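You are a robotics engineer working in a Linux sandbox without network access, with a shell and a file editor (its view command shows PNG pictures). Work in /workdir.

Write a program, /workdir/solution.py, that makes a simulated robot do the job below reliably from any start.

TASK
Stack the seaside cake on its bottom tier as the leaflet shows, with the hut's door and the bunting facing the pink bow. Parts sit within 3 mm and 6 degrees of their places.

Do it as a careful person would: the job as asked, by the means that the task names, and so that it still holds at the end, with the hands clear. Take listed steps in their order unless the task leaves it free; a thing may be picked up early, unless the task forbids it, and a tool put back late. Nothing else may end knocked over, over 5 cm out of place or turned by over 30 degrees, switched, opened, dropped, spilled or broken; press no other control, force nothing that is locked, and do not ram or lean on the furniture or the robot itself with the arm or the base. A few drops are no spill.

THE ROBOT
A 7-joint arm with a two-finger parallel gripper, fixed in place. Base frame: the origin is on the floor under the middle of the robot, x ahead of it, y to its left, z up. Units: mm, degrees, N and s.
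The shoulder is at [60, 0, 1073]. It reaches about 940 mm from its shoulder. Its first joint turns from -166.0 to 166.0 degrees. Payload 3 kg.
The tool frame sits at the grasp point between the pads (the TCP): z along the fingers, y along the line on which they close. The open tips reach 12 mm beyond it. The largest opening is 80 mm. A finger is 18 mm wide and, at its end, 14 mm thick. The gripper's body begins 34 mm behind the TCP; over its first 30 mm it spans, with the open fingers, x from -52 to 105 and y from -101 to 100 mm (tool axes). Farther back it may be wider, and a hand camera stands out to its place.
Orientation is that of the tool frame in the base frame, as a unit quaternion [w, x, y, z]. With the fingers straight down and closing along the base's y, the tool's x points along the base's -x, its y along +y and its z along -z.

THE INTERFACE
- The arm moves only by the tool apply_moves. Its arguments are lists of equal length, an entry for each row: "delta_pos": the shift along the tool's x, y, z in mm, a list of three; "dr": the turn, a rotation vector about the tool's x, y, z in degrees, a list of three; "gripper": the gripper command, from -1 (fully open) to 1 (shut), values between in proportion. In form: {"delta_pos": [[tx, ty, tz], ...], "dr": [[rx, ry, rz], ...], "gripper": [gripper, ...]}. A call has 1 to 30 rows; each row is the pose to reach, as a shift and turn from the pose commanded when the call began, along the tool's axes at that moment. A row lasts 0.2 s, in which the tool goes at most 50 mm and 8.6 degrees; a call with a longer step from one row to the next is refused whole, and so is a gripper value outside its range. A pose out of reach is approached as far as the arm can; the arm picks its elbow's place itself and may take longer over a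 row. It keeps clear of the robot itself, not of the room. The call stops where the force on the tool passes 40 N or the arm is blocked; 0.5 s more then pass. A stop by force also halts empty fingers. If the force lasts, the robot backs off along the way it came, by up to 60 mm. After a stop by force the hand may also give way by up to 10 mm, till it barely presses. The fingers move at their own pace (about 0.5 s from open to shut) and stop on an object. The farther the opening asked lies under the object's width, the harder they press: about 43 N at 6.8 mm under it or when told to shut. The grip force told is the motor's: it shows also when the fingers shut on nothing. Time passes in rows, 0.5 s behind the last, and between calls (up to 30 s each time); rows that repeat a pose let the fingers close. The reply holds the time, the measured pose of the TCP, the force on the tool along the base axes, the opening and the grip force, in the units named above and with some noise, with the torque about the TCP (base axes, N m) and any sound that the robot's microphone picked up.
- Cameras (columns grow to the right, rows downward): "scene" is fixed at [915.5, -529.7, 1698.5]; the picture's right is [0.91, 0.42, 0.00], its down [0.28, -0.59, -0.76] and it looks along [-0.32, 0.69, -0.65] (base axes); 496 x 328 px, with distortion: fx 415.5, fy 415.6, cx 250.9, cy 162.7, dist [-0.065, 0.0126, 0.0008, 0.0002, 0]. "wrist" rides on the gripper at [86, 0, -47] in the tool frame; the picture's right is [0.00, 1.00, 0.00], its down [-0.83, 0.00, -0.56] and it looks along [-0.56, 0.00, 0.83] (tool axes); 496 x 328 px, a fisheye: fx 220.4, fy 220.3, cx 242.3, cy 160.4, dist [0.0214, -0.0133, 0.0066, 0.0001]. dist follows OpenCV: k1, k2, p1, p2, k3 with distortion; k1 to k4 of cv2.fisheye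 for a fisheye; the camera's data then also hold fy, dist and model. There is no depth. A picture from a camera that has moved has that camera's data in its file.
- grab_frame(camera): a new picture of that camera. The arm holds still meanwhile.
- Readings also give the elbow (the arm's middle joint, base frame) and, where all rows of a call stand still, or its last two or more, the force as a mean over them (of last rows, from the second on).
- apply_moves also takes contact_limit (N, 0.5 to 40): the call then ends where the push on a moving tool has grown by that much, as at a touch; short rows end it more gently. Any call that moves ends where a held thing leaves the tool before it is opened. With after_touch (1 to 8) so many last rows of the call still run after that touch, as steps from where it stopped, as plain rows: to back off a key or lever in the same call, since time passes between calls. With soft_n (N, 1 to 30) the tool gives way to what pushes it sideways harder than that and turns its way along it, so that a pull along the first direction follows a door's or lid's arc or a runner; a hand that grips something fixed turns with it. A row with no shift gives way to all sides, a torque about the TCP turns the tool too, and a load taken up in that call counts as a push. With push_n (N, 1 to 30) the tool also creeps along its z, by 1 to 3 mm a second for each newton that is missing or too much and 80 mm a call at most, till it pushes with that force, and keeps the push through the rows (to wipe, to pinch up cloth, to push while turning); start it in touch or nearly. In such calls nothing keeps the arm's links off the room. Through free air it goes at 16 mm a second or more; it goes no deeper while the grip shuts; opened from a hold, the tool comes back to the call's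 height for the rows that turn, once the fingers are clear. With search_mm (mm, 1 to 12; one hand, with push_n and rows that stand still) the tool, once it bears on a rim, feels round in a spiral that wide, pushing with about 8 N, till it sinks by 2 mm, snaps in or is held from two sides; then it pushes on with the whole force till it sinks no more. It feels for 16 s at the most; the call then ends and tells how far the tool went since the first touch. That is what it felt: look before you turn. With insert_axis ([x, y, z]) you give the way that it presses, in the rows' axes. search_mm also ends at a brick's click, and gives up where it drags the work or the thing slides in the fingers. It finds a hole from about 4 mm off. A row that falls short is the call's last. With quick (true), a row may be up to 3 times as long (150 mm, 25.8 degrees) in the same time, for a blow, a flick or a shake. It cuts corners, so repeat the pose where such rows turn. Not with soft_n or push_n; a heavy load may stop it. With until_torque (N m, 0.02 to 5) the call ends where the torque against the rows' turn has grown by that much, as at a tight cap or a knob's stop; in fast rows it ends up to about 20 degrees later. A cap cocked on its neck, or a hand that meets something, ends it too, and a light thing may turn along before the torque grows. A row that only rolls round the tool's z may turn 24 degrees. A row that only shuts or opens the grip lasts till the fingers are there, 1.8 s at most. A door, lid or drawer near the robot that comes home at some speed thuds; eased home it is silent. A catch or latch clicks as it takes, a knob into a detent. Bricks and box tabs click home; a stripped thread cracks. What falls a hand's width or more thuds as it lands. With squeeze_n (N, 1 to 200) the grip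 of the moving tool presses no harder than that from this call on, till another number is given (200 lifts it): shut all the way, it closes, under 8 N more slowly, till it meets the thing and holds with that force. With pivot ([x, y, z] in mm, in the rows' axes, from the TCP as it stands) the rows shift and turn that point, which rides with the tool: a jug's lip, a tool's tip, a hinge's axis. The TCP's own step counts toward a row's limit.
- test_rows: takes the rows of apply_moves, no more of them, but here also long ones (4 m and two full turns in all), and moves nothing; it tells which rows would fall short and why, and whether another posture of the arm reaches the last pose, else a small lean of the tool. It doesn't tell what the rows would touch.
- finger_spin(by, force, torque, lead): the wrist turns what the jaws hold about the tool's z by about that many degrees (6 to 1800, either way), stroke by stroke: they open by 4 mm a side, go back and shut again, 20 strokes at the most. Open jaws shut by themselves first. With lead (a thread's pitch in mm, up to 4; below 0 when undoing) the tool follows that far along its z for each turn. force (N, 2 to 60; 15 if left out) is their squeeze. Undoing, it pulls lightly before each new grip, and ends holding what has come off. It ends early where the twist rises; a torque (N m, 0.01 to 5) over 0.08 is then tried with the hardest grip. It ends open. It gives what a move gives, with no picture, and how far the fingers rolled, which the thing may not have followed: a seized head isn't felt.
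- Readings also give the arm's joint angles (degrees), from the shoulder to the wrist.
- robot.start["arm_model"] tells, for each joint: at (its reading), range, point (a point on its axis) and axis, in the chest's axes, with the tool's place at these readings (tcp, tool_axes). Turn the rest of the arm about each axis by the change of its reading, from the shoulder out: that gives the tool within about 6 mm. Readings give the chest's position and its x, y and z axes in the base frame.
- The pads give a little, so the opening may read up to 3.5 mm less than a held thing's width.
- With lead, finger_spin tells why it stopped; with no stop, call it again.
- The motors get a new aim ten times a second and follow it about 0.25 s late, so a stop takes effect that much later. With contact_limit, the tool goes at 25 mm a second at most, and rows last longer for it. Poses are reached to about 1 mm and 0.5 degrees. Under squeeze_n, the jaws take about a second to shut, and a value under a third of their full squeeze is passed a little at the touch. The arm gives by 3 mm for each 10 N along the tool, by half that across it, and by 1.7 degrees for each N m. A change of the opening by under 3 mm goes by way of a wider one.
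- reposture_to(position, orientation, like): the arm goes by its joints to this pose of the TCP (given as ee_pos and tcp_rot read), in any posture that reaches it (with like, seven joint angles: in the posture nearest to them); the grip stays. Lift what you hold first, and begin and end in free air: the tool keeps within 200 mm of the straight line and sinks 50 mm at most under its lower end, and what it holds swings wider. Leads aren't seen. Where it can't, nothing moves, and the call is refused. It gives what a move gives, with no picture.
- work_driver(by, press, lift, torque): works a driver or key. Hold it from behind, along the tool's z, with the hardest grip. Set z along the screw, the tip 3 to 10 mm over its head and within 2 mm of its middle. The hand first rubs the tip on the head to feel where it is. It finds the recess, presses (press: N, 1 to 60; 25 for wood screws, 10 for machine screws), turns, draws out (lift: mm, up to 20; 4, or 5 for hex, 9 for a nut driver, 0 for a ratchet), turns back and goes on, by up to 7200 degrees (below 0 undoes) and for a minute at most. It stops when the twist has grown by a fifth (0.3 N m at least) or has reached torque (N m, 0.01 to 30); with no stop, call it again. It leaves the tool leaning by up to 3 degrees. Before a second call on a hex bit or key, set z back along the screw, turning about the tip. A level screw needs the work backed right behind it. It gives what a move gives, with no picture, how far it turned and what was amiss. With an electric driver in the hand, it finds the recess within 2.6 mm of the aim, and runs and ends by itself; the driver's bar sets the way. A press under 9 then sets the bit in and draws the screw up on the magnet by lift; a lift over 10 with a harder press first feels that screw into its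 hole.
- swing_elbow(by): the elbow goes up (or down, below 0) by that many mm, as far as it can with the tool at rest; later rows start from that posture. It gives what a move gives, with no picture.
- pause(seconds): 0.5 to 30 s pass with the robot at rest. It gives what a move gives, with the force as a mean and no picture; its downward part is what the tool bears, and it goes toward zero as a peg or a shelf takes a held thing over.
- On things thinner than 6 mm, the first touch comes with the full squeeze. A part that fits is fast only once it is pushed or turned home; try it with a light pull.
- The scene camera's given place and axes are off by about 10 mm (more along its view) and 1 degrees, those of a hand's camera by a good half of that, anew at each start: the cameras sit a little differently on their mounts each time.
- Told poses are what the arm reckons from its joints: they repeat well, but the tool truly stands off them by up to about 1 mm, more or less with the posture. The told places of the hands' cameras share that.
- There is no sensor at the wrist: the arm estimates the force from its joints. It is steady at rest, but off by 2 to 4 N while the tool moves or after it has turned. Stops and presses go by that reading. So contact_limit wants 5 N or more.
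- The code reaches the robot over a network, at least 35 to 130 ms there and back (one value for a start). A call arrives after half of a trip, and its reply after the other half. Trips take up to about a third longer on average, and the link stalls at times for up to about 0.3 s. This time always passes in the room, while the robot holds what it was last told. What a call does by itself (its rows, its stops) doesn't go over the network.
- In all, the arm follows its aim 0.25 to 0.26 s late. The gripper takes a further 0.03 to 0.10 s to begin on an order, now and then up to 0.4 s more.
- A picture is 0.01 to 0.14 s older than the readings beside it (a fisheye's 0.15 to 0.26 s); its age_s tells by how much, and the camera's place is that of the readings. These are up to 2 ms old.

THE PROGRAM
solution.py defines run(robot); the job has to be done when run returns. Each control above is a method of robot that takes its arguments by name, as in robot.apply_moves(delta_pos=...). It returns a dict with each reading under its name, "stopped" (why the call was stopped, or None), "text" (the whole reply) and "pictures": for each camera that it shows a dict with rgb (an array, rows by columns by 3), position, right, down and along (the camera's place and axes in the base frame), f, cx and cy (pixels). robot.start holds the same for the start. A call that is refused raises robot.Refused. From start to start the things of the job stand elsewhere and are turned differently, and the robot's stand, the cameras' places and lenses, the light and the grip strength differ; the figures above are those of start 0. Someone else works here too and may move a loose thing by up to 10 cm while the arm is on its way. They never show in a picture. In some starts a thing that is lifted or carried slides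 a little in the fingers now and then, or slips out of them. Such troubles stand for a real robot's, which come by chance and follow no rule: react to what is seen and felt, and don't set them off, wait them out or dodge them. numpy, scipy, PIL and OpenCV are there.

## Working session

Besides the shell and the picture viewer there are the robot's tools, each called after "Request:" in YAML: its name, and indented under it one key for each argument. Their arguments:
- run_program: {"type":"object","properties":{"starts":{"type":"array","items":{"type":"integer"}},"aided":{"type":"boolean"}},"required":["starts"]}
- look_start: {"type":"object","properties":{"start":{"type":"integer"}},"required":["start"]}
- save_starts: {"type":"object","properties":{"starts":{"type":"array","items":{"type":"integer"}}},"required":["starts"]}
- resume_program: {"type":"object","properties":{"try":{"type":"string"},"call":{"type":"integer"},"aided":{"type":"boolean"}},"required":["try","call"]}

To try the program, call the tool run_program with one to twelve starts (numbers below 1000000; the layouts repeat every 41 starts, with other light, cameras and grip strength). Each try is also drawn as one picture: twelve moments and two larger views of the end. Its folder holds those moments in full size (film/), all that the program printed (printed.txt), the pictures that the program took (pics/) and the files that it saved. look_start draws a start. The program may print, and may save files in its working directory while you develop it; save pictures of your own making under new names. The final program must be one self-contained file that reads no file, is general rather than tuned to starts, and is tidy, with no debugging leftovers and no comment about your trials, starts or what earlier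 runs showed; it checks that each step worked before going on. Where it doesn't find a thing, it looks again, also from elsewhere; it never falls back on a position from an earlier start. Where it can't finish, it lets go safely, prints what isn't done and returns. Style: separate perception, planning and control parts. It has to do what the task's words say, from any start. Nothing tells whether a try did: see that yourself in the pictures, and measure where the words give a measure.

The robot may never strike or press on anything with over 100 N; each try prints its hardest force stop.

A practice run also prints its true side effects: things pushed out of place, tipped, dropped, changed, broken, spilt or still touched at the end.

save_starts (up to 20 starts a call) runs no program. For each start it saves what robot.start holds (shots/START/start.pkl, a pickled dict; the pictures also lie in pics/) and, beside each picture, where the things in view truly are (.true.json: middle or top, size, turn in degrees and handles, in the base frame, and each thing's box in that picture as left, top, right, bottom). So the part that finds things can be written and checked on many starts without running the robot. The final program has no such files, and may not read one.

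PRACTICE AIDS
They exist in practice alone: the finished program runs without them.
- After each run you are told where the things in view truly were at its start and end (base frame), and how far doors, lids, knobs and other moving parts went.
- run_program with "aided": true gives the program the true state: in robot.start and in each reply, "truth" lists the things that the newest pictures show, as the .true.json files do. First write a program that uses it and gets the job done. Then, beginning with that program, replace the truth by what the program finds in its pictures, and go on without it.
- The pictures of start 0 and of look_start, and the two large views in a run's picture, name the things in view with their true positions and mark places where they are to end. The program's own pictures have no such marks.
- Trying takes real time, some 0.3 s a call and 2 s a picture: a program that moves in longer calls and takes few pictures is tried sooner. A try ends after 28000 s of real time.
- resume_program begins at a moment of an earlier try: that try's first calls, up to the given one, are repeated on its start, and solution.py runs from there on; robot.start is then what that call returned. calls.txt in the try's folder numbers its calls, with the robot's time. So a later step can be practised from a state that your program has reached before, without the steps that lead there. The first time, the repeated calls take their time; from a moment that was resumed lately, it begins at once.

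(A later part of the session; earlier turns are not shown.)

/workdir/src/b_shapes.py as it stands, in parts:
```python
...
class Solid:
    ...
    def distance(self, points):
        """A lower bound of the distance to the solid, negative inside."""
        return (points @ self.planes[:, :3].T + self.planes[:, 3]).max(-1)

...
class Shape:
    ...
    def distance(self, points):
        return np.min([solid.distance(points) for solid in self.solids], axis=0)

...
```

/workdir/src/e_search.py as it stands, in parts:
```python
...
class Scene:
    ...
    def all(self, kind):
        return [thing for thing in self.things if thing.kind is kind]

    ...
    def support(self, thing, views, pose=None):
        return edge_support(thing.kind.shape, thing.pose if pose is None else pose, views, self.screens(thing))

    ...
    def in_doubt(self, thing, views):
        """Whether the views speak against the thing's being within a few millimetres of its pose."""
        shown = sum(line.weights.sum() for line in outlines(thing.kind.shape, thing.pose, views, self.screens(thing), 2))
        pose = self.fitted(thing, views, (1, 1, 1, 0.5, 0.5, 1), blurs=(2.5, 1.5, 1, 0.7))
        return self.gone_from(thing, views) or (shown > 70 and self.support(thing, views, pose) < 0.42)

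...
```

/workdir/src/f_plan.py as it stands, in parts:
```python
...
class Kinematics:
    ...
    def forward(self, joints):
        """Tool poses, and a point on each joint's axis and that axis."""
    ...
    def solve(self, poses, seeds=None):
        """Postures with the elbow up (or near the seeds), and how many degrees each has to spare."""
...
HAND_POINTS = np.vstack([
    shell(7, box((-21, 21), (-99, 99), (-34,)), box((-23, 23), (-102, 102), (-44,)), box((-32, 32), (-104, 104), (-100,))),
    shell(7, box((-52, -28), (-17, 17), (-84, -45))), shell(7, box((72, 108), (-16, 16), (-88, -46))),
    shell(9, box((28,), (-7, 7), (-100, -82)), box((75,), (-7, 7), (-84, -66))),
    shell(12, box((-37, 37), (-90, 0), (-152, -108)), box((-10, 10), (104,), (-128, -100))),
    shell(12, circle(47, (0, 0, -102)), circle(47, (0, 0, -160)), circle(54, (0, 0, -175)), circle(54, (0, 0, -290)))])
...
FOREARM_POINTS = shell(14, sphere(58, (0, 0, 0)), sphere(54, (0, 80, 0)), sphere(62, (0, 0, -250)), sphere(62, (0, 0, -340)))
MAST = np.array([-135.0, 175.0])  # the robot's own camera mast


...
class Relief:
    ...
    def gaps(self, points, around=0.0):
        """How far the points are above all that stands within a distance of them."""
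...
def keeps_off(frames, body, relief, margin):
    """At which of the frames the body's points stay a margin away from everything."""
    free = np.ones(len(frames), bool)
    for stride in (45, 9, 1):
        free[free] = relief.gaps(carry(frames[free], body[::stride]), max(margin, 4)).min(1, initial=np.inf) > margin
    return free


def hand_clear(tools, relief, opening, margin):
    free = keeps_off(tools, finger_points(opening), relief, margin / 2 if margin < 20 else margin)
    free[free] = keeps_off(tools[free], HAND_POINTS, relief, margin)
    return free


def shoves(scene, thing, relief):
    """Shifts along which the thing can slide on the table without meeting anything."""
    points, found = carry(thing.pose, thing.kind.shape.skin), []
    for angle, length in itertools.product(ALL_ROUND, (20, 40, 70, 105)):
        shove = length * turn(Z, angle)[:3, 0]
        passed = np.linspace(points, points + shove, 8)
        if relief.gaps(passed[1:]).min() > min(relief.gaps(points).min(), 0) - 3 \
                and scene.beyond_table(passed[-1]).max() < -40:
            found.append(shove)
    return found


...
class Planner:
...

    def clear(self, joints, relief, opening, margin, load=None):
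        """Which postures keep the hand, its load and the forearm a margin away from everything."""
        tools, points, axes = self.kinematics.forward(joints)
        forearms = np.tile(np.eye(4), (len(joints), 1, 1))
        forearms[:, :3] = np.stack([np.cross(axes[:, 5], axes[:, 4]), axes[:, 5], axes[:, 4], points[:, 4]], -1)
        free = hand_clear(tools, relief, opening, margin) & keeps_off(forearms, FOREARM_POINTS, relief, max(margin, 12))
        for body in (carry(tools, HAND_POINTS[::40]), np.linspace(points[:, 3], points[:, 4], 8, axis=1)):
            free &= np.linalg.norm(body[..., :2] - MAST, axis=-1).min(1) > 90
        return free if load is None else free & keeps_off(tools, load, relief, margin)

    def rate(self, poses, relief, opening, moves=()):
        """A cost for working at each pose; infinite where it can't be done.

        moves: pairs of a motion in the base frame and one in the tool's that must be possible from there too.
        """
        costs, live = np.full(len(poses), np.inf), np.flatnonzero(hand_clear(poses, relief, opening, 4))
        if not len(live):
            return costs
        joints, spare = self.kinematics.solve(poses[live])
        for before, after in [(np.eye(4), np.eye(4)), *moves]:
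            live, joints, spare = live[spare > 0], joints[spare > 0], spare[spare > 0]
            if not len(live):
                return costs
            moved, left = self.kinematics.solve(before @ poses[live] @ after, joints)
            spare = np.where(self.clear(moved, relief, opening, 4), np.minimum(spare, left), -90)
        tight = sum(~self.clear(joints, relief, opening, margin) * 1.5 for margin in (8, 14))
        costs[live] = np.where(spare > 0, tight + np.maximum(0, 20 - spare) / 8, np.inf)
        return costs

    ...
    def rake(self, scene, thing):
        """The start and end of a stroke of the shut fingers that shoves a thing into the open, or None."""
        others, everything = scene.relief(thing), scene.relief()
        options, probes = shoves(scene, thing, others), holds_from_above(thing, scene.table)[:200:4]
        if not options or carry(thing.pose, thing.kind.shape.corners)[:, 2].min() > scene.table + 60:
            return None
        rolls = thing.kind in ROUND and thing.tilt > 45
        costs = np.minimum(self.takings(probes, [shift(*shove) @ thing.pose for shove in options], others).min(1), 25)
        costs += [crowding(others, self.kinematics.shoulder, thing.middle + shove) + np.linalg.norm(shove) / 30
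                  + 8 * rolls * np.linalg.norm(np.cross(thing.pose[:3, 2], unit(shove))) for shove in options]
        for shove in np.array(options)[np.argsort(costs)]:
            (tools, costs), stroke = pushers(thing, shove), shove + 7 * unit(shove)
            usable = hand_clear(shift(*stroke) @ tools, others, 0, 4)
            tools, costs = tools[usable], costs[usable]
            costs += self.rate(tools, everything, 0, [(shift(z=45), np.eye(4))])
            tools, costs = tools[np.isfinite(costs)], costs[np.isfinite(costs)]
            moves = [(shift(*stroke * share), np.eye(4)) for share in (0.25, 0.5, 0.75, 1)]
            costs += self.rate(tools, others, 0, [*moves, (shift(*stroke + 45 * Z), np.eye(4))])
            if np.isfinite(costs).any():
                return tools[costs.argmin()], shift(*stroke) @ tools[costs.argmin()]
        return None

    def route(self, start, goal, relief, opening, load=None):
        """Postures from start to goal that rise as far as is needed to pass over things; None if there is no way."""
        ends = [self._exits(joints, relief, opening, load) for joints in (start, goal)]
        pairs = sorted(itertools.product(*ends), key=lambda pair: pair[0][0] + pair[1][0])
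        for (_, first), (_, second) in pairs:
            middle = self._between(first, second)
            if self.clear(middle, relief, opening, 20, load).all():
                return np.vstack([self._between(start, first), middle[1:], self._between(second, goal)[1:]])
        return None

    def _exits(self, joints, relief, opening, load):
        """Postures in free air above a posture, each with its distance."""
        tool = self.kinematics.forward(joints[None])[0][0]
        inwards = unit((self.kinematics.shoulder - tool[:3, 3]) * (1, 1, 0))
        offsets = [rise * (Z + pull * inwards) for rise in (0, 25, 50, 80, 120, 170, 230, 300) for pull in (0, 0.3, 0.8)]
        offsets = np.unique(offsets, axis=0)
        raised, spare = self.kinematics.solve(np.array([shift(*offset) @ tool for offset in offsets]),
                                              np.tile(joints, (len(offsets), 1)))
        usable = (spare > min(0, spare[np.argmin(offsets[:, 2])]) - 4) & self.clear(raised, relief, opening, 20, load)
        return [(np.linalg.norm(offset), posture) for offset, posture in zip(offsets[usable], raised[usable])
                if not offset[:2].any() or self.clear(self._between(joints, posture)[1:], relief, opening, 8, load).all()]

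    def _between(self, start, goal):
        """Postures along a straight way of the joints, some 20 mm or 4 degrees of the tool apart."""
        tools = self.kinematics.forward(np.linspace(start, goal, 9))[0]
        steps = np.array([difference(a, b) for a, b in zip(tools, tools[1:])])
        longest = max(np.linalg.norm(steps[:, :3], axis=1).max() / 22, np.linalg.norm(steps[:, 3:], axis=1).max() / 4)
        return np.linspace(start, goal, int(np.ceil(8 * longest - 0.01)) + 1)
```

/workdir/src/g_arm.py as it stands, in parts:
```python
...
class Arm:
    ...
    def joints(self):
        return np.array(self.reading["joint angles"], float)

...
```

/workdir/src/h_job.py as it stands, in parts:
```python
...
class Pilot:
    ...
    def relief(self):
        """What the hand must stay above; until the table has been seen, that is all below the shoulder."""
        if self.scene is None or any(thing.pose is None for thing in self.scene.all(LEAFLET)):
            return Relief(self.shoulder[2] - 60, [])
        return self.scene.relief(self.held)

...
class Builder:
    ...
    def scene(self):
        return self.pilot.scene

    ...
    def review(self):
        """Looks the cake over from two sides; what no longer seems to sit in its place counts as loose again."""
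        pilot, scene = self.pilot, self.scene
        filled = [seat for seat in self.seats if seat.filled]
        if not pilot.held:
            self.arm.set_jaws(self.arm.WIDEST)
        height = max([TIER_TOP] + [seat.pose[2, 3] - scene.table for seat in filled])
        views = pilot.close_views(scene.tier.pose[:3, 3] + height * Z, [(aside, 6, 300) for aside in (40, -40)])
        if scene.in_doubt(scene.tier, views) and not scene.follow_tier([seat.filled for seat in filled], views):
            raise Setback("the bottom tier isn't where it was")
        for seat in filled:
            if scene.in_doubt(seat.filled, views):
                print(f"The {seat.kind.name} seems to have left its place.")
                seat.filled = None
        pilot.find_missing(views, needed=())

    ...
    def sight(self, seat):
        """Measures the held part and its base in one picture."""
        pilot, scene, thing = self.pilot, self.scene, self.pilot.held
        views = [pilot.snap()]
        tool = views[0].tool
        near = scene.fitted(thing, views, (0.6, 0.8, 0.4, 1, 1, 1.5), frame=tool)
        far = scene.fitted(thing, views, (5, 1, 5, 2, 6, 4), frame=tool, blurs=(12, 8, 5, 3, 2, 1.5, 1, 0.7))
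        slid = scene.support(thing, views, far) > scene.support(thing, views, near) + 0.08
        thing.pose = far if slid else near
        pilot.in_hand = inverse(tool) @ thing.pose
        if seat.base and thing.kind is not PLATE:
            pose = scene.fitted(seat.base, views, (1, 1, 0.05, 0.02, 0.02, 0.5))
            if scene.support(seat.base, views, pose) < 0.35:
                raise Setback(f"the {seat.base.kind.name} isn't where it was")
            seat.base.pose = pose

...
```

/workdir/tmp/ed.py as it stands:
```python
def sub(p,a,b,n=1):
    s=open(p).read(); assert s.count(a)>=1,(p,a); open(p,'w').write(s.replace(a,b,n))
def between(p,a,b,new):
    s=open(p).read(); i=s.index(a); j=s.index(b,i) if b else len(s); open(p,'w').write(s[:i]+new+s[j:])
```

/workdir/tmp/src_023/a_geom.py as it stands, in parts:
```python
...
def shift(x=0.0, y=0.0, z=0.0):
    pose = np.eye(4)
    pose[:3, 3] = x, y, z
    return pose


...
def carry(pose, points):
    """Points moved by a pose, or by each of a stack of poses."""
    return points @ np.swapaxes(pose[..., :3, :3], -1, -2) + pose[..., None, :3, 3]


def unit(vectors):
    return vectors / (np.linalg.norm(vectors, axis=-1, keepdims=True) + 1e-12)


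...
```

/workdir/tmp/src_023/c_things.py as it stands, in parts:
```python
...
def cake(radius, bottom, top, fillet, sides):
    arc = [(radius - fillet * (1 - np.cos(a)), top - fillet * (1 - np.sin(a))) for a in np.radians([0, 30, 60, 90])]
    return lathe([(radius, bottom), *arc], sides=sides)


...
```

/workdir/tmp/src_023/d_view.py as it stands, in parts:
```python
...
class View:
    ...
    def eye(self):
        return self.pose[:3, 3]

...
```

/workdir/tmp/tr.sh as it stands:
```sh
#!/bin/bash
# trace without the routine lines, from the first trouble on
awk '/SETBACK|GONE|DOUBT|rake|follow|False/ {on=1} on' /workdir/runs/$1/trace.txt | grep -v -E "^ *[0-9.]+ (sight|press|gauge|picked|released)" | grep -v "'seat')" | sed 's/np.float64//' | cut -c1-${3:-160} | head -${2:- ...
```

View /workdir/tmp/s.png

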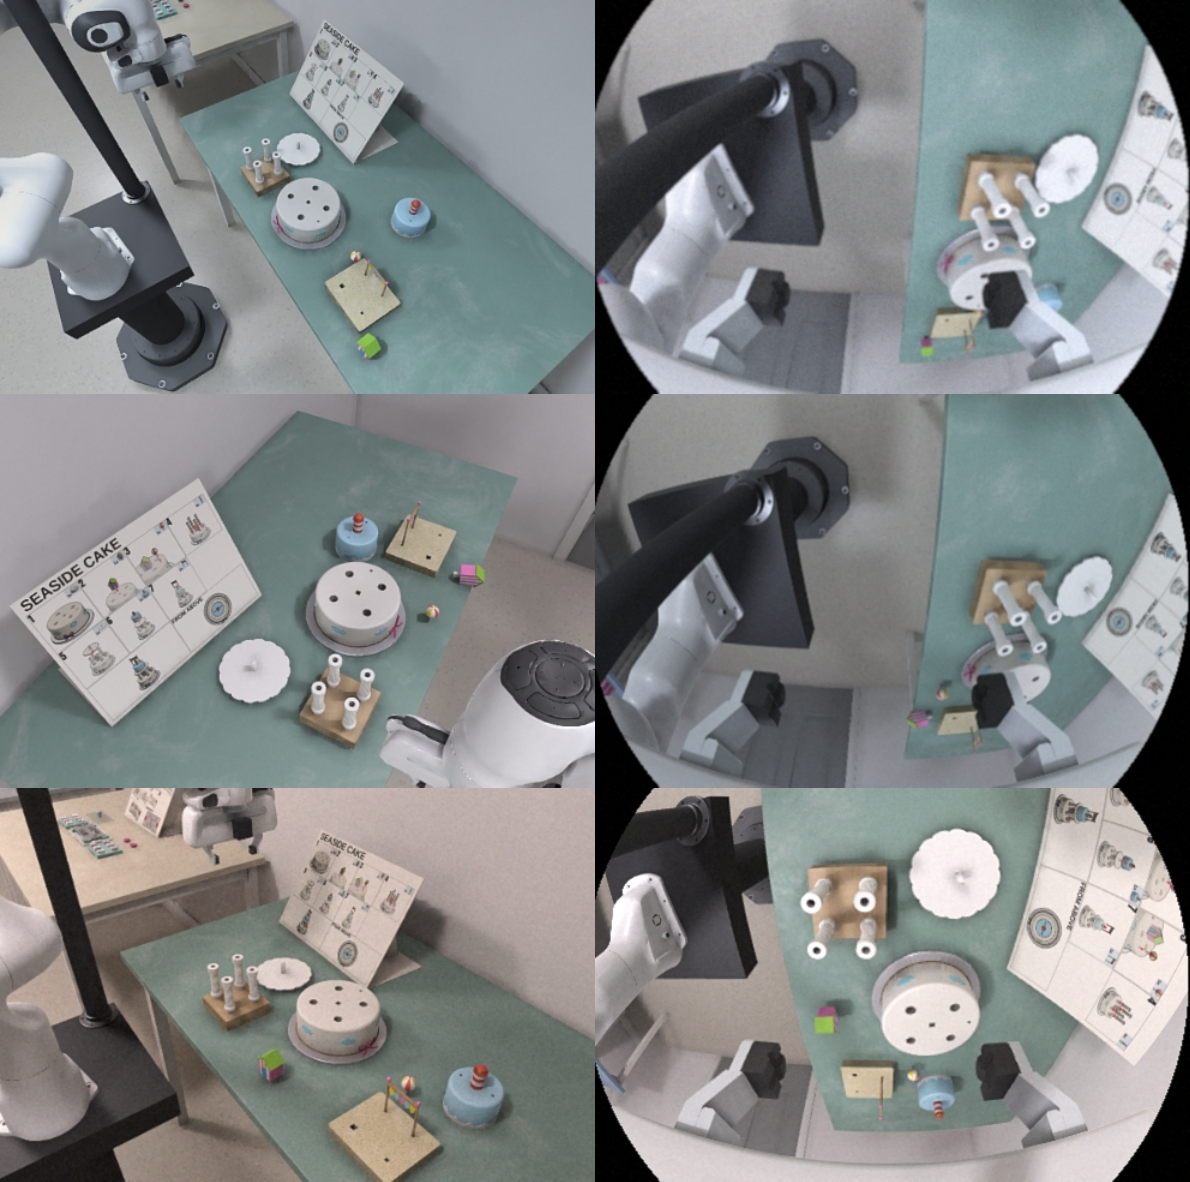

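```bash
cd /workdir; cat > tmp/e1.py <<'E'
exec(open('/workdir/tmp/ed.py').read())
p='/workdir/src/f_plan.py'
sub(p,'''MAST = np.array([-135.0, 175.0])  # the robot's own camera mast
''','''MAST, MAST_ROOM = np.array([-135.0, 175.0]), 90.0  # the mast on the robot's own stand, and the berth to give it
''')
between(p,'    def clear(self','    def rate(','''    def mast_gaps(self, joints):
        tools, points, _ = self.kinematics.forward(joints)
        body = np.hstack([carry(tools, HAND_POINTS[::40]), np.linspace(points[:, 3], points[:, 4], 8, axis=1)])
        return np.linalg.norm(body[..., :2] - MAST, axis=-1).min(1)

    def clear(self, joints, relief, opening, margin, load=None, mast_room=MAST_ROOM):
        """Which postures keep the hand, its load and the forearm a margin away from everything."""
        tools, points, axes = self.kinematics.forward(joints)
        forearms = np.tile(np.eye(4), (len(joints), 1, 1))
        forearms[:, :3] = np.stack([np.cross(axes[:, 5], axes[:, 4]), axes[:, 5], axes[:, 4], points[:, 4]], -1)
        free = hand_clear(tools, relief, opening, margin) & keeps_off(forearms, FOREARM_POINTS, relief, max(margin, 12))
        free &= self.mast_gaps(joints) > mast_room
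        return free if load is None else free & keeps_off(tools, load, relief, margin)

''')
between(p,'    def route(','    def _between','''    def route(self, start, goal, relief, opening, load=None):
        """Postures from start to goal that rise as far as is needed to pass over things; None if there is no way."""
        def free(postures, margin):
            return self.clear(postures, relief, opening, margin, load, mast_room)

        mast_room = min(MAST_ROOM, self.mast_gaps(np.array([start, goal])).min() - 15)
        pairs = itertools.product(self._exits(start, free), self._exits(goal, free))
        for (_, first), (_, second) in sorted(pairs, key=lambda pair: pair[0][0] + pair[1][0]):
            middle = self._between(first, second)
            if free(middle, 20).all():
                return np.vstack([self._between(start, first), middle[1:], self._between(second, goal)[1:]])
        return None

    def _exits(self, joints, free):
        """Postures in free air above a posture, each with its distance."""
        tool = self.kinematics.forward(joints[None])[0][0]
        inwards = unit((self.kinematics.shoulder - tool[:3, 3]) * (1, 1, 0))
        offsets = [rise * (Z + pull * inwards) for rise in (0, 25, 50, 80, 120, 170, 230, 300) for pull in (0, 0.3, 0.8)]
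        offsets = np.unique(offsets, axis=0)
        raised, spare = self.kinematics.solve(np.array([shift(*offset) @ tool for offset in offsets]),
                                              np.tile(joints, (len(offsets), 1)))
        usable = (spare > min(0, spare[np.argmin(offsets[:, 2])]) - 4) & free(raised, 20)
        return [(np.linalg.norm(offset), posture) for offset, posture in zip(offsets[usable], raised[usable])
                if not offset[:2].any() or free(self._between(joints, posture)[1:], 8).all()]

''')
sub(p,'''    """Shifts along which the thing can slide on the table without meeting anything."""
    points, found = carry(thing.pose, thing.kind.shape.skin), []
''','''    """Shifts along which the thing can slide without meeting anything; none if it is in a hole or up on the cake."""
    points, found = carry(thing.pose, thing.kind.shape.skin), []
    if relief.gaps(points).min() < -10 or points[:, 2].min() > scene.table + 40:
        return found
''')
sub(p,'''        if not options or carry(thing.pose, thing.kind.shape.corners)[:, 2].min() > scene.table + 60:
''','''        if not options:
''')
p='/workdir/src/h_job.py'
sub(p,'if scene.support(seat.base, views, pose) < 0.35:','if max(scene.support(seat.base, views, pose), scene.support(scene.tier, views)) < 0.35:')
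sub(p,'''            if scene.in_doubt(seat.filled, views):''','''            if not pilot.held and scene.in_doubt(seat.filled, views):''')
E
python3 tmp/e1.py; ./mk.sh; OMP_NUM_THREADS=1 python3 tmp/v4.py | grep -E "no |views|WRONG|^167|^230|^273|LONG"
```

```text
1953 /workdir/solution.py
167 [-150.  359. 1072.] [ 58. -42.  55. 140.  35.  71.  92.] mast [81. 14.] az 120/76 False  ['spare -90']
230 [-165.  376. 1060.] [ 53. -39.  60. 138.  36.  69.  92.] mast [97. 10.] az 121/76 False  ['spare -90', 'spare -90']
273 [ -41.  498. 1100.] [ 28. -22.  66. 122.  22.  68.  84.] mast [236.  83.] az 101/76 True  ['spare -90', 'spare -90']
```

Request:
run_program:
  starts: [167,230,273,269,255,238,217,209,210,211,213,215]
  aided: true

```text
start 167: the program ran to its end; ended at 13 s after 14 calls; force stops 0; side effects: none; picture: runs/030_start167/film.png
truly, at the start (base frame, mm): bottom tier middle [209.0, 578.0, 780.0], turned -11.0 degrees; cake pillar middle [-27.0, 513.0, 801.0], turned 0.0 degrees; cake pillar middle [37.0, 513.0, 801.0], turned 0.0 degrees; cake pillar middle [-27.0, 577.0, 801.0], turned 0.0 degrees; cake pillar middle [37.0, 577.0, 801.0], turned 0.0 degrees; separator plate middle [-34.0, 695.0, 763.0], turned 4.0 degrees; top tier middle [385.0, 813.0, 796.0], turned 127.0 degrees; beach hut middle [600.0, 487.0, 775.0], turned 3.0 degrees; beach ball middle [397.0, 606.0, 762.0], turned 27.0 degrees; bunting arch middle [485.0, 596.0, 799.0], turned 0.0 degrees
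truly, at the end (base frame, mm): bottom tier middle [209.0, 578.0, 780.0], turned -11.0 degrees; cake pillar middle [-27.0, 513.0, 801.0], turned 0.0 degrees; cake pillar middle [37.0, 513.0, 801.0], turned 0.0 degrees; cake pillar middle [-27.0, 577.0, 801.0], turned 0.0 degrees; cake pillar middle [37.0, 577.0, 801.0], turned 0.0 degrees; separator plate middle [-34.0, 695.0, 763.0], turned 4.0 degrees; top tier middle [385.0, 813.0, 796.0], turned 127.0 degrees; beach hut middle [600.0, 487.0, 775.0], turned 3.0 degrees; beach ball middle [397.0, 606.0, 762.0], turned 27.0 degrees; bunting arch middle [485.0, 596.0, 799.0], turned 0.0 degrees
Setback: the arm didn't arrive: None.
Setback: the arm didn't arrive: None.
Setback: the arm didn't arrive: None.
Setback: the arm didn't arrive: None.
Setback: the arm didn't arrive: None.
Not done: whole cake.

start 230: the program ran to its end; ended at 11 s after 10 calls; force stops 0; side effects: none; picture: runs/030_start230/film.png
truly, at the start (base frame, mm): bottom tier middle [225.0, 666.0, 780.0], turned 0.0 degrees; cake pillar middle [-27.0, 563.0, 801.0], turned 0.0 degrees; cake pillar middle [37.0, 563.0, 801.0], turned 0.0 degrees; cake pillar middle [-27.0, 627.0, 801.0], turned 0.0 degrees; cake pillar middle [37.0, 627.0, 801.0], turned 0.0 degrees; separator plate middle [-4.0, 785.0, 763.0], turned 92.0 degrees; top tier middle [411.0, 752.0, 796.0], turned 166.0 degrees; beach hut middle [439.0, 477.0, 760.0], turned 106.0 degrees; beach ball middle [291.0, 515.0, 762.0], turned -50.0 degrees; bunting arch middle [485.0, 646.0, 799.0], turned 0.0 degrees
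truly, at the end (base frame, mm): bottom tier middle [225.0, 666.0, 780.0], turned 0.0 degrees; cake pillar middle [-27.0, 563.0, 801.0], turned 0.0 degrees; cake pillar middle [37.0, 563.0, 801.0], turned 0.0 degrees; cake pillar middle [-27.0, 627.0, 801.0], turned 0.0 degrees; cake pillar middle [37.0, 627.0, 801.0], turned 0.0 degrees; separator plate middle [-4.0, 785.0, 763.0], turned 92.0 degrees; top tier middle [411.0, 752.0, 796.0], turned 166.0 degrees; beach hut middle [439.0, 477.0, 760.0], turned 106.0 degrees; beach ball middle [291.0, 515.0, 762.0], turned -50.0 degrees; bunting arch middle [485.0, 646.0, 799.0], turned 0.0 degrees
Setback: the arm didn't arrive: None.
Setback: there is no clear way for the arm.
Setback: there is no clear way for the arm.
Setback: there is no clear way for the arm.
Setback: there is no clear way for the arm.
Setback: there is no clear way for the arm.
Not done: whole cake.

start 273: the program ran to its end; ended at 614 s after 385 calls; force stops 0; side effects: none; picture: runs/030_start273/film.png
truly, at the start (base frame, mm): bottom tier middle [207.0, 587.0, 780.0], turned 94.0 degrees; cake pillar middle [-27.0, 413.0, 801.0], turned 0.0 degrees; cake pillar middle [37.0, 413.0, 801.0], turned 0.0 degrees; cake pillar middle [-27.0, 477.0, 801.0], turned 0.0 degrees; cake pillar middle [37.0, 477.0, 801.0], turned 0.0 degrees; separator plate middle [-40.0, 611.0, 763.0], turned 116.0 degrees; top tier middle [529.0, 648.0, 796.0], turned -176.0 degrees; beach hut middle [239.0, 388.0, 775.0], turned 5.0 degrees; beach ball middle [433.0, 576.0, 762.0], turned -168.0 degrees; bunting arch middle [485.0, 496.0, 799.0], turned 0.0 degrees; leaflet middle [-70.0, 849.0, 873.0], turned -3.0 degrees
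truly, at the end (base frame, mm): bottom tier middle [207.0, 586.0, 780.0], turned 94.0 degrees; cake pillar middle [242.0, 627.0, 839.0], turned 94.0 degrees; cake pillar middle [172.0, 545.0, 839.0], turned 93.0 degrees; cake pillar middle [248.0, 551.0, 839.0], turned 93.0 degrees; separator plate middle [207.0, 586.0, 911.0], turned -86.0 degrees; top tier middle [207.0, 587.0, 957.0], turned 94.0 degrees; beach hut middle [207.0, 586.0, 839.0], turned 94.0 degrees; bunting arch middle [207.0, 587.0, 997.0], turned 95.0 degrees
Setback: the separator plate isn't where it was.
The cake is stacked.

start 269: the program ran to its end; ended at 563 s after 351 calls; force stops 0; side effects: none; picture: runs/030_start269/film.png
truly, at the start (base frame, mm): bottom tier middle [220.0, 600.0, 780.0], turned 90.0 degrees; cake pillar middle [-27.0, 513.0, 801.0], turned 0.0 degrees; cake pillar middle [37.0, 513.0, 801.0], turned 0.0 degrees; cake pillar middle [-27.0, 577.0, 801.0], turned 0.0 degrees; cake pillar middle [37.0, 577.0, 801.0], turned 0.0 degrees; separator plate middle [-70.0, 701.0, 763.0], turned -69.0 degrees; top tier middle [448.0, 799.0, 796.0], turned 110.0 degrees; beach hut middle [405.0, 451.0, 775.0], turned 17.0 degrees; beach ball middle [256.0, 757.0, 762.0], turned -64.0 degrees; bunting arch middle [485.0, 596.0, 799.0], turned 0.0 degrees
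truly, at the end (base frame, mm): bottom tier middle [220.0, 600.0, 780.0], turned 90.0 degrees; cake pillar middle [258.0, 638.0, 839.0], turned 115.0 degrees; cake pillar middle [181.0, 562.0, 839.0], turned 86.0 degrees; cake pillar middle [257.0, 562.0, 839.0], turned 92.0 degrees; separator plate middle [219.0, 600.0, 911.0], turned -90.0 degrees; top tier middle [218.0, 599.0, 957.0], turned -90.0 degrees; beach hut middle [220.0, 600.0, 839.0], turned 90.0 degrees; beach ball middle [220.0, 669.0, 824.0], turned 134.0 degrees; bunting arch middle [218.0, 599.0, 997.0], turned 90.0 degrees
The cake is stacked.

start 255: the program ran to its end; ended at 642 s after 386 calls; force stops 0; side effects: none; picture: runs/030_start255/film.png
truly, at the start (base frame, mm): bottom tier middle [564.0, 377.0, 780.0], turned 159.0 degrees; cake pillar middle [273.0, 453.0, 801.0], turned -45.0 degrees; cake pillar middle [318.0, 407.0, 801.0], turned -45.0 degrees; cake pillar middle [318.0, 498.0, 801.0], turned -45.0 degrees; cake pillar middle [363.0, 453.0, 801.0], turned -45.0 degrees; separator plate middle [411.0, 647.0, 763.0], turned 24.0 degrees; top tier middle [894.0, 283.0, 796.0], turned 68.0 degrees; beach hut middle [470.0, 204.0, 775.0], turned 102.0 degrees; beach ball middle [791.0, 45.0, 762.0], turned 59.0 degrees; bunting arch middle [694.0, 149.0, 799.0], turned -45.0 degrees
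truly, at the end (base frame, mm): bottom tier middle [599.0, 332.0, 780.0], turned 159.0 degrees; cake pillar middle [577.0, 381.0, 839.0], turned 71.0 degrees; cake pillar middle [550.0, 310.0, 839.0], turned 55.0 degrees; cake pillar middle [621.0, 283.0, 839.0], turned -20.0 degrees; separator plate middle [599.0, 332.0, 911.0], turned -111.0 degrees; top tier middle [600.0, 332.0, 957.0], turned 159.0 degrees; beach hut middle [599.0, 332.0, 839.0], turned 159.0 degrees; beach ball middle [535.0, 356.0, 824.0], turned -111.0 degrees; bunting arch middle [599.0, 331.0, 998.0], turned 159.0 degrees
Setback: the bottom tier isn't where it was.
The cake is stacked.

start 238: the program ran to its end; ended at 572 s after 369 calls; force stops 0; side effects: none; picture: runs/030_start238/film.png
truly, at the start (base frame, mm): bottom tier middle [542.0, 378.0, 780.0], turned -35.0 degrees; cake pillar middle [273.0, 453.0, 801.0], turned -45.0 degrees; cake pillar middle [318.0, 407.0, 801.0], turned -45.0 degrees; cake pillar middle [318.0, 498.0, 801.0], turned -45.0 degrees; cake pillar middle [363.0, 453.0, 801.0], turned -45.0 degrees; separator plate middle [419.0, 582.0, 763.0], turned 145.0 degrees; top tier middle [803.0, 414.0, 796.0], turned -148.0 degrees; beach hut middle [506.0, 149.0, 775.0], turned 6.0 degrees; beach ball middle [375.0, 318.0, 762.0], turned 55.0 degrees; bunting arch middle [694.0, 150.0, 799.0], turned -45.0 degrees
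truly, at the end (base frame, mm): bottom tier middle [543.0, 377.0, 780.0], turned -35.0 degrees; cake pillar middle [596.0, 387.0, 839.0], turned -35.0 degrees; cake pillar middle [490.0, 368.0, 839.0], turned -33.0 degrees; cake pillar middle [552.0, 325.0, 839.0], turned -33.0 degrees; separator plate middle [543.0, 378.0, 911.0], turned -35.0 degrees; top tier middle [543.0, 378.0, 957.0], turned -35.0 degrees; beach hut middle [543.0, 378.0, 839.0], turned -35.0 degrees; beach ball middle [600.0, 338.0, 824.0], turned 55.0 degrees; bunting arch middle [542.0, 377.0, 998.0], turned -35.0 degrees
The cake is stacked.

start 217: the program ran to its end; ended at 616 s after 381 calls; force stops 0; side effects: none; picture: runs/030_start217/film.png
truly, at the start (base frame, mm): bottom tier middle [374.0, 551.0, 780.0], turned -45.0 degrees; cake pillar middle [96.0, 629.0, 801.0], turned -45.0 degrees; cake pillar middle [141.0, 584.0, 801.0], turned -45.0 degrees; cake pillar middle [141.0, 675.0, 801.0], turned -45.0 degrees; cake pillar middle [187.0, 629.0, 801.0], turned -45.0 degrees; separator plate middle [208.0, 815.0, 763.0], turned -145.0 degrees; top tier middle [604.0, 490.0, 796.0], turned -14.0 degrees; beach hut middle [336.0, 377.0, 775.0], turned 160.0 degrees; beach ball middle [628.0, 272.0, 762.0], turned 147.0 degrees; bunting arch middle [517.0, 326.0, 799.0], turned -45.0 degrees
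truly, at the end (base frame, mm): bottom tier middle [375.0, 551.0, 780.0], turned -44.0 degrees; cake pillar middle [428.0, 552.0, 839.0], turned -134.0 degrees; cake pillar middle [374.0, 605.0, 839.0], turned -137.0 degrees; cake pillar middle [375.0, 497.0, 839.0], turned -137.0 degrees; cake pillar middle [321.0, 551.0, 839.0], turned -134.0 degrees; separator plate middle [375.0, 552.0, 911.0], turned -45.0 degrees; top tier middle [375.0, 551.0, 957.0], turned -45.0 degrees; beach hut middle [375.0, 552.0, 839.0], turned -44.0 degrees; beach ball middle [424.0, 503.0, 824.0], turned 90.0 degrees; bunting arch middle [374.0, 550.0, 998.0], turned -45.0 degrees
The cake is stacked.

start 209: the program ran to its end; ended at 608 s after 376 calls; force stops 0; side effects: none; picture: runs/030_start209/film.png
truly, at the start (base frame, mm): bottom tier middle [517.0, 326.0, 780.0], turned 160.0 degrees; cake pillar middle [273.0, 453.0, 801.0], turned -45.0 degrees; cake pillar middle [318.0, 407.0, 801.0], turned -45.0 degrees; cake pillar middle [318.0, 498.0, 801.0], turned -45.0 degrees; cake pillar middle [363.0, 453.0, 801.0], turned -45.0 degrees; separator plate middle [340.0, 644.0, 763.0], turned -148.0 degrees; top tier middle [796.0, 205.0, 796.0], turned -50.0 degrees; beach hut middle [732.0, 435.0, 775.0], turned -21.0 degrees; beach ball middle [805.0, 335.0, 762.0], turned 152.0 degrees; bunting arch middle [694.0, 149.0, 799.0], turned -45.0 degrees
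truly, at the end (base frame, mm): bottom tier middle [517.0, 326.0, 780.0], turned 160.0 degrees; cake pillar middle [566.0, 349.0, 839.0], turned 159.0 degrees; cake pillar middle [468.0, 303.0, 839.0], turned -173.0 degrees; cake pillar middle [540.0, 277.0, 839.0], turned 160.0 degrees; separator plate middle [517.0, 326.0, 911.0], turned 160.0 degrees; top tier middle [517.0, 327.0, 957.0], turned 160.0 degrees; beach hut middle [517.0, 326.0, 839.0], turned 160.0 degrees; beach ball middle [452.0, 350.0, 824.0], turned 100.0 degrees; bunting arch middle [517.0, 326.0, 997.0], turned 160.0 degrees
The cake is stacked.

start 210: the program ran to its end; ended at 802 s after 474 calls; force stops 0; side effects: none; picture: runs/030_start210/film.png
truly, at the start (base frame, mm): bottom tier middle [541.0, 343.0, 780.0], turned -99.0 degrees; cake pillar middle [413.0, 577.0, 801.0], turned -90.0 degrees; cake pillar middle [413.0, 513.0, 801.0], turned -90.0 degrees; cake pillar middle [477.0, 577.0, 801.0], turned -90.0 degrees; cake pillar middle [477.0, 513.0, 801.0], turned -90.0 degrees; separator plate middle [597.0, 603.0, 763.0], turned 170.0 degrees; top tier middle [681.0, 129.0, 796.0], turned -34.0 degrees; beach hut middle [364.0, 389.0, 775.0], turned 133.0 degrees; beach ball middle [574.0, 186.0, 762.0], turned 98.0 degrees; bunting arch middle [496.0, 65.0, 799.0], turned -90.0 degrees
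truly, at the end (base frame, mm): bottom tier middle [541.0, 342.0, 780.0], turned -99.0 degrees; cake pillar middle [510.0, 386.0, 839.0], turned 164.0 degrees; cake pillar middle [585.0, 374.0, 839.0], turned -157.0 degrees; cake pillar middle [497.0, 311.0, 839.0], turned 173.0 degrees; cake pillar middle [572.0, 299.0, 839.0], turned 172.0 degrees; separator plate middle [541.0, 343.0, 911.0], turned -99.0 degrees; top tier middle [542.0, 343.0, 957.0], turned 81.0 degrees; beach hut middle [541.0, 343.0, 839.0], turned -99.0 degrees; beach ball middle [530.0, 274.0, 824.0], turned -9.0 degrees; bunting arch middle [543.0, 343.0, 998.0], turned -99.0 degrees
Setback: the beach ball isn't where it was.
Setback: the beach ball isn't where it was.
Setback: the beach ball isn't where it was.
The cake is stacked.

start 211: the program ran to its end; ended at 576 s after 354 calls; force stops 0; side effects: none; picture: runs/030_start211/film.png
truly, at the start (base frame, mm): bottom tier middle [335.0, 441.0, 780.0], turned -144.0 degrees; cake pillar middle [96.0, 559.0, 801.0], turned -45.0 degrees; cake pillar middle [141.0, 513.0, 801.0], turned -45.0 degrees; cake pillar middle [141.0, 604.0, 801.0], turned -45.0 degrees; cake pillar middle [187.0, 559.0, 801.0], turned -45.0 degrees; separator plate middle [238.0, 728.0, 763.0], turned -113.0 degrees; top tier middle [578.0, 530.0, 796.0], turned -62.0 degrees; beach hut middle [670.0, 275.0, 775.0], turned -40.0 degrees; beach ball middle [546.0, 123.0, 762.0], turned -120.0 degrees; bunting arch middle [517.0, 255.0, 799.0], turned -45.0 degrees
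truly, at the end (base frame, mm): bottom tier middle [335.0, 441.0, 780.0], turned -144.0 degrees; cake pillar middle [388.0, 433.0, 839.0], turned -144.0 degrees; cake pillar middle [343.0, 494.0, 839.0], turned -145.0 degrees; cake pillar middle [327.0, 387.0, 839.0], turned -100.0 degrees; cake pillar middle [282.0, 449.0, 839.0], turned -138.0 degrees; separator plate middle [335.0, 441.0, 911.0], turned 126.0 degrees; top tier middle [335.0, 442.0, 957.0], turned -144.0 degrees; beach hut middle [335.0, 441.0, 839.0], turned -144.0 degrees; beach ball middle [279.0, 400.0, 824.0], turned 65.0 degrees; bunting arch middle [335.0, 442.0, 998.0], turned -144.0 degrees
The cake is stacked.

start 213: the program ran to its end; ended at 611 s after 366 calls; force stops 0; side effects: none; picture: runs/030_start213/film.png
truly, at the start (base frame, mm): bottom tier middle [503.0, 261.0, 780.0], turned -133.0 degrees; cake pillar middle [237.0, 417.0, 801.0], turned -45.0 degrees; cake pillar middle [283.0, 372.0, 801.0], turned -45.0 degrees; cake pillar middle [283.0, 463.0, 801.0], turned -45.0 degrees; cake pillar middle [328.0, 417.0, 801.0], turned -45.0 degrees; separator plate middle [432.0, 520.0, 763.0], turned -106.0 degrees; top tier middle [731.0, 331.0, 796.0], turned 134.0 degrees; beach hut middle [707.0, 21.0, 775.0], turned 24.0 degrees; beach ball middle [522.0, 21.0, 762.0], turned 171.0 degrees; bunting arch middle [658.0, 114.0, 799.0], turned -45.0 degrees
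truly, at the end (base frame, mm): bottom tier middle [502.0, 261.0, 780.0], turned -133.0 degrees; cake pillar middle [556.0, 262.0, 839.0], turned -132.0 degrees; cake pillar middle [449.0, 259.0, 839.0], turned -106.0 degrees; cake pillar middle [503.0, 207.0, 839.0], turned -135.0 degrees; separator plate middle [503.0, 261.0, 911.0], turned -134.0 degrees; top tier middle [502.0, 261.0, 957.0], turned -134.0 degrees; beach hut middle [503.0, 261.0, 839.0], turned -133.0 degrees; beach ball middle [455.0, 211.0, 824.0], turned -163.0 degrees; bunting arch middle [503.0, 260.0, 998.0], turned -134.0 degrees
The cake is stacked.

start 215: the program ran to its end; ended at 609 s after 392 calls; force stops 0; side effects: none; picture: runs/030_start215/film.png
truly, at the start (base frame, mm): bottom tier middle [523.0, 207.0, 780.0], turned 137.0 degrees; cake pillar middle [273.0, 382.0, 801.0], turned -45.0 degrees; cake pillar middle [318.0, 337.0, 801.0], turned -45.0 degrees; cake pillar middle [318.0, 427.0, 801.0], turned -45.0 degrees; cake pillar middle [363.0, 382.0, 801.0], turned -45.0 degrees; separator plate middle [484.0, 459.0, 763.0], turned -40.0 degrees; top tier middle [810.0, 299.0, 796.0], turned -6.0 degrees; beach hut middle [643.0, 339.0, 775.0], turned -125.0 degrees; beach ball middle [856.0, 26.0, 762.0], turned -45.0 degrees; bunting arch middle [694.0, 79.0, 799.0], turned -45.0 degrees
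truly, at the end (base frame, mm): bottom tier middle [522.0, 207.0, 780.0], turned 137.0 degrees; cake pillar middle [468.0, 205.0, 839.0], turned -132.0 degrees; cake pillar middle [524.0, 153.0, 839.0], turned 60.0 degrees; separator plate middle [523.0, 207.0, 911.0], turned -43.0 degrees; top tier middle [523.0, 207.0, 957.0], turned 136.0 degrees; beach ball middle [472.0, 254.0, 824.0], turned -133.0 degrees; bunting arch middle [523.0, 207.0, 998.0], turned 136.0 degrees
The cake is stacked.
```

```bash
cd /workdir; for s in 167 230; do cut -c1-330 runs/030_start$s/trace.txt | head -8; cat runs/030_start$s/calls.txt | cut -c1-200| head -8; done; tmp/tr.sh 030_start210 16; tmp/tr.sh 030_start273 4;  tmp/tr.sh 030_start255 6
```

```text
   7.8    follow None {'out of reach, approached as far as the arm can': "row 3 (row 3: the arm would meet the robot's body; short by 27.0 mm and 4.0 degrees)"} [-90.9, 372.5, 1180.9] w 80.1
   7.8 SETBACK the arm didn't arrive: None v 0
   9.2    follow None {'out of reach, approached as far as the arm can': "row 2 (row 2: the arm would meet the robot's body; short by 26.0 mm and 1.0 degrees)"} [-100.8, 344.5, 1223.6] w 80.1
   9.2 SETBACK the arm didn't arrive: None v 0
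  10.5    follow None {'out of reach, approached as far as the arm can': "row 1 (row 1: the arm would meet the robot's body; short by 29.0 mm and 2.0 degrees)"} [-101.2, 344.2, 1224.7] w 80.1
  10.5 SETBACK the arm didn't arrive: None v 0
  11.6    follow None {'out of reach, approached as far as the arm can': "row 1 (row 1: the arm would meet the robot's body; short by 30.0 mm and 2.0 degrees)"} [-101.2, 344.2, 1224.6] w 80.1
  11.6 SETBACK the arm didn't arrive: None v 0
1 4.5 s apply_moves
2 5.3 s apply_moves
3 5.4 s grab_frame
4 7.8 s apply_moves
5 9.2 s apply_moves
6 10.5 s apply_moves
7 11.6 s apply_moves
8 12.9 s apply_moves
  10.8    follow None {'out of reach, approached as far as the arm can': "row 3 (row 3: the arm would meet the robot's body; short by 4.0 mm and 0.0 degrees)"} [-72.5, 437.5, 1219.2] w 80.0
  10.8 SETBACK the arm didn't arrive: None v 1
  10.8 SETBACK there is no clear way for the arm v 1
  10.8 SETBACK there is no clear way for the arm v 1
  10.8 SETBACK there is no clear way for the arm v 1
  10.8 SETBACK there is no clear way for the arm v 1
  10.8 SETBACK there is no clear way for the arm v 1
1 4.0 s apply_moves
2 4.8 s apply_moves
3 4.8 s grab_frame
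4 8.1 s apply_moves
5 8.9 s apply_moves
6 8.9 s grab_frame
7 10.8 s apply_moves
 125.5 locate beach ball [14, 15] True p[573.6 185.8 740.8] y7.2 t0.0 0.88 ERR [-0.4 -0.2  1.2] y-1 t0 1.1s
 136.3 GONE beach ball [16] ERR [-32.4  78.8  13.2] y-7 t70
 136.3 locate beach ball [16] True p[613.5  69.6 759.4] y-160.7 t104.9 0.89 ERR [  3.1 -16.2   3.6] y5 t70 1.1s
 136.3 SETBACK the beach ball isn't where it was v 16
 161.0 locate beach ball [19, 20] True p[601.6 127.3 743.4] y6.0 t70.3 0.90 ERR [ 0.  -0.4  1. ] y7 t70 2.1s
 161.0 transfer beach ball None 0.4s
 161.0 rake beach ball ['p[592.5 129.5 768.4] y-30.0 t165.0', 'p[592.5  17.5 768.4] y-30.0 t165.0'] 1.7s
 199.9 GONE beach ball [21, 22] ERR [ -5.  -80.4  -2. ] y1 t94
 199.9 locate beach ball [21, 22] True p[592.2  94.1 756.4] y53.4 t94.9 0.87 ERR [-0.5  0.2  1.5] y3 t94 1.4s
 199.9 SETBACK the beach ball isn't where it was v 22
 224.2 locate beach ball [25, 26] True p[592.6  94.2 755.3] y53.2 t93.0 0.86 ERR [-0.2  0.1  1.2] y3 t94 1.6s
 224.2 transfer beach ball None 0.4s
 224.2 rake beach ball ['p[585.6 111.1 768.2] y-135.0 t165.0', 'p[641.6  14.1 768.2] y-135.0 t165.0'] 1.9s
 261.3 GONE beach ball [27, 28] ERR [ 24.8 -64.7   4.2] y-3 t70
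 261.3 locate beach ball [27, 28] True p[627.   36.7 744.5] y152.7 t71.1 0.88 ERR [-0.4  0.5  1.8] y7 t70 2.5s
 261.3 SETBACK the beach ball isn't where it was v 28
 131.4 locate beach ball [14, 15] True p[432.4 576.2 740.6] y102.0 t0.0 0.87 ERR [-0.6  0.2  1. ] y-0 t0 2.3s
 178.4 locate cake pillar [20, 21] True p[ 36.8 412.6 744. ] y-0.2 t0.3 0.79 ERR [-0.2 -0.1  0.7] y-0 t0 0.8s
 233.0 locate cake pillar [26, 27] True p[-27.2 412.8 744.1] y-2.3 t0.3 0.78 ERR [-0.2  0.   0.8] y-2 t0 0.7s
 282.1 locate cake pillar [32, 33] True p[ 36.7 476.6 744.1] y1.6 t0.3 0.77 ERR [-0.3 -0.1  0.9] y2 t0 0.5s
 100.3 SETBACK the bottom tier isn't where it was v 12
 111.1 DOUBT bottom tier [13, 14] ERR [-34.9  44.6   1.3] y0 t0
 111.1 locate bottom tier [13, 14] True p[599.7 332.  741.3] y159.3 t0.0 0.93 ERR [ 0.7 -0.   1.3] y0 t0 3.7s
 148.6 locate beach ball [18, 19] True p[790.7  44.5 741.3] y-30.7 t0.0 0.88 ERR [-0.3 -0.5  1.8] y0 t0 1.7s
 209.1 locate cake pillar [24, 25] True p[318.3 407.  744.6] y135.2 t0.2 0.78 ERR [0.4 0.1 1.3] y0 t0 1.6s
 275.8 locate cake pillar [30, 31] True p[272.7 452.3 744.7] y132.5 t0.2 0.80 ERR [-0.2 -0.6  1.5] y-3 t0 1.1s
```

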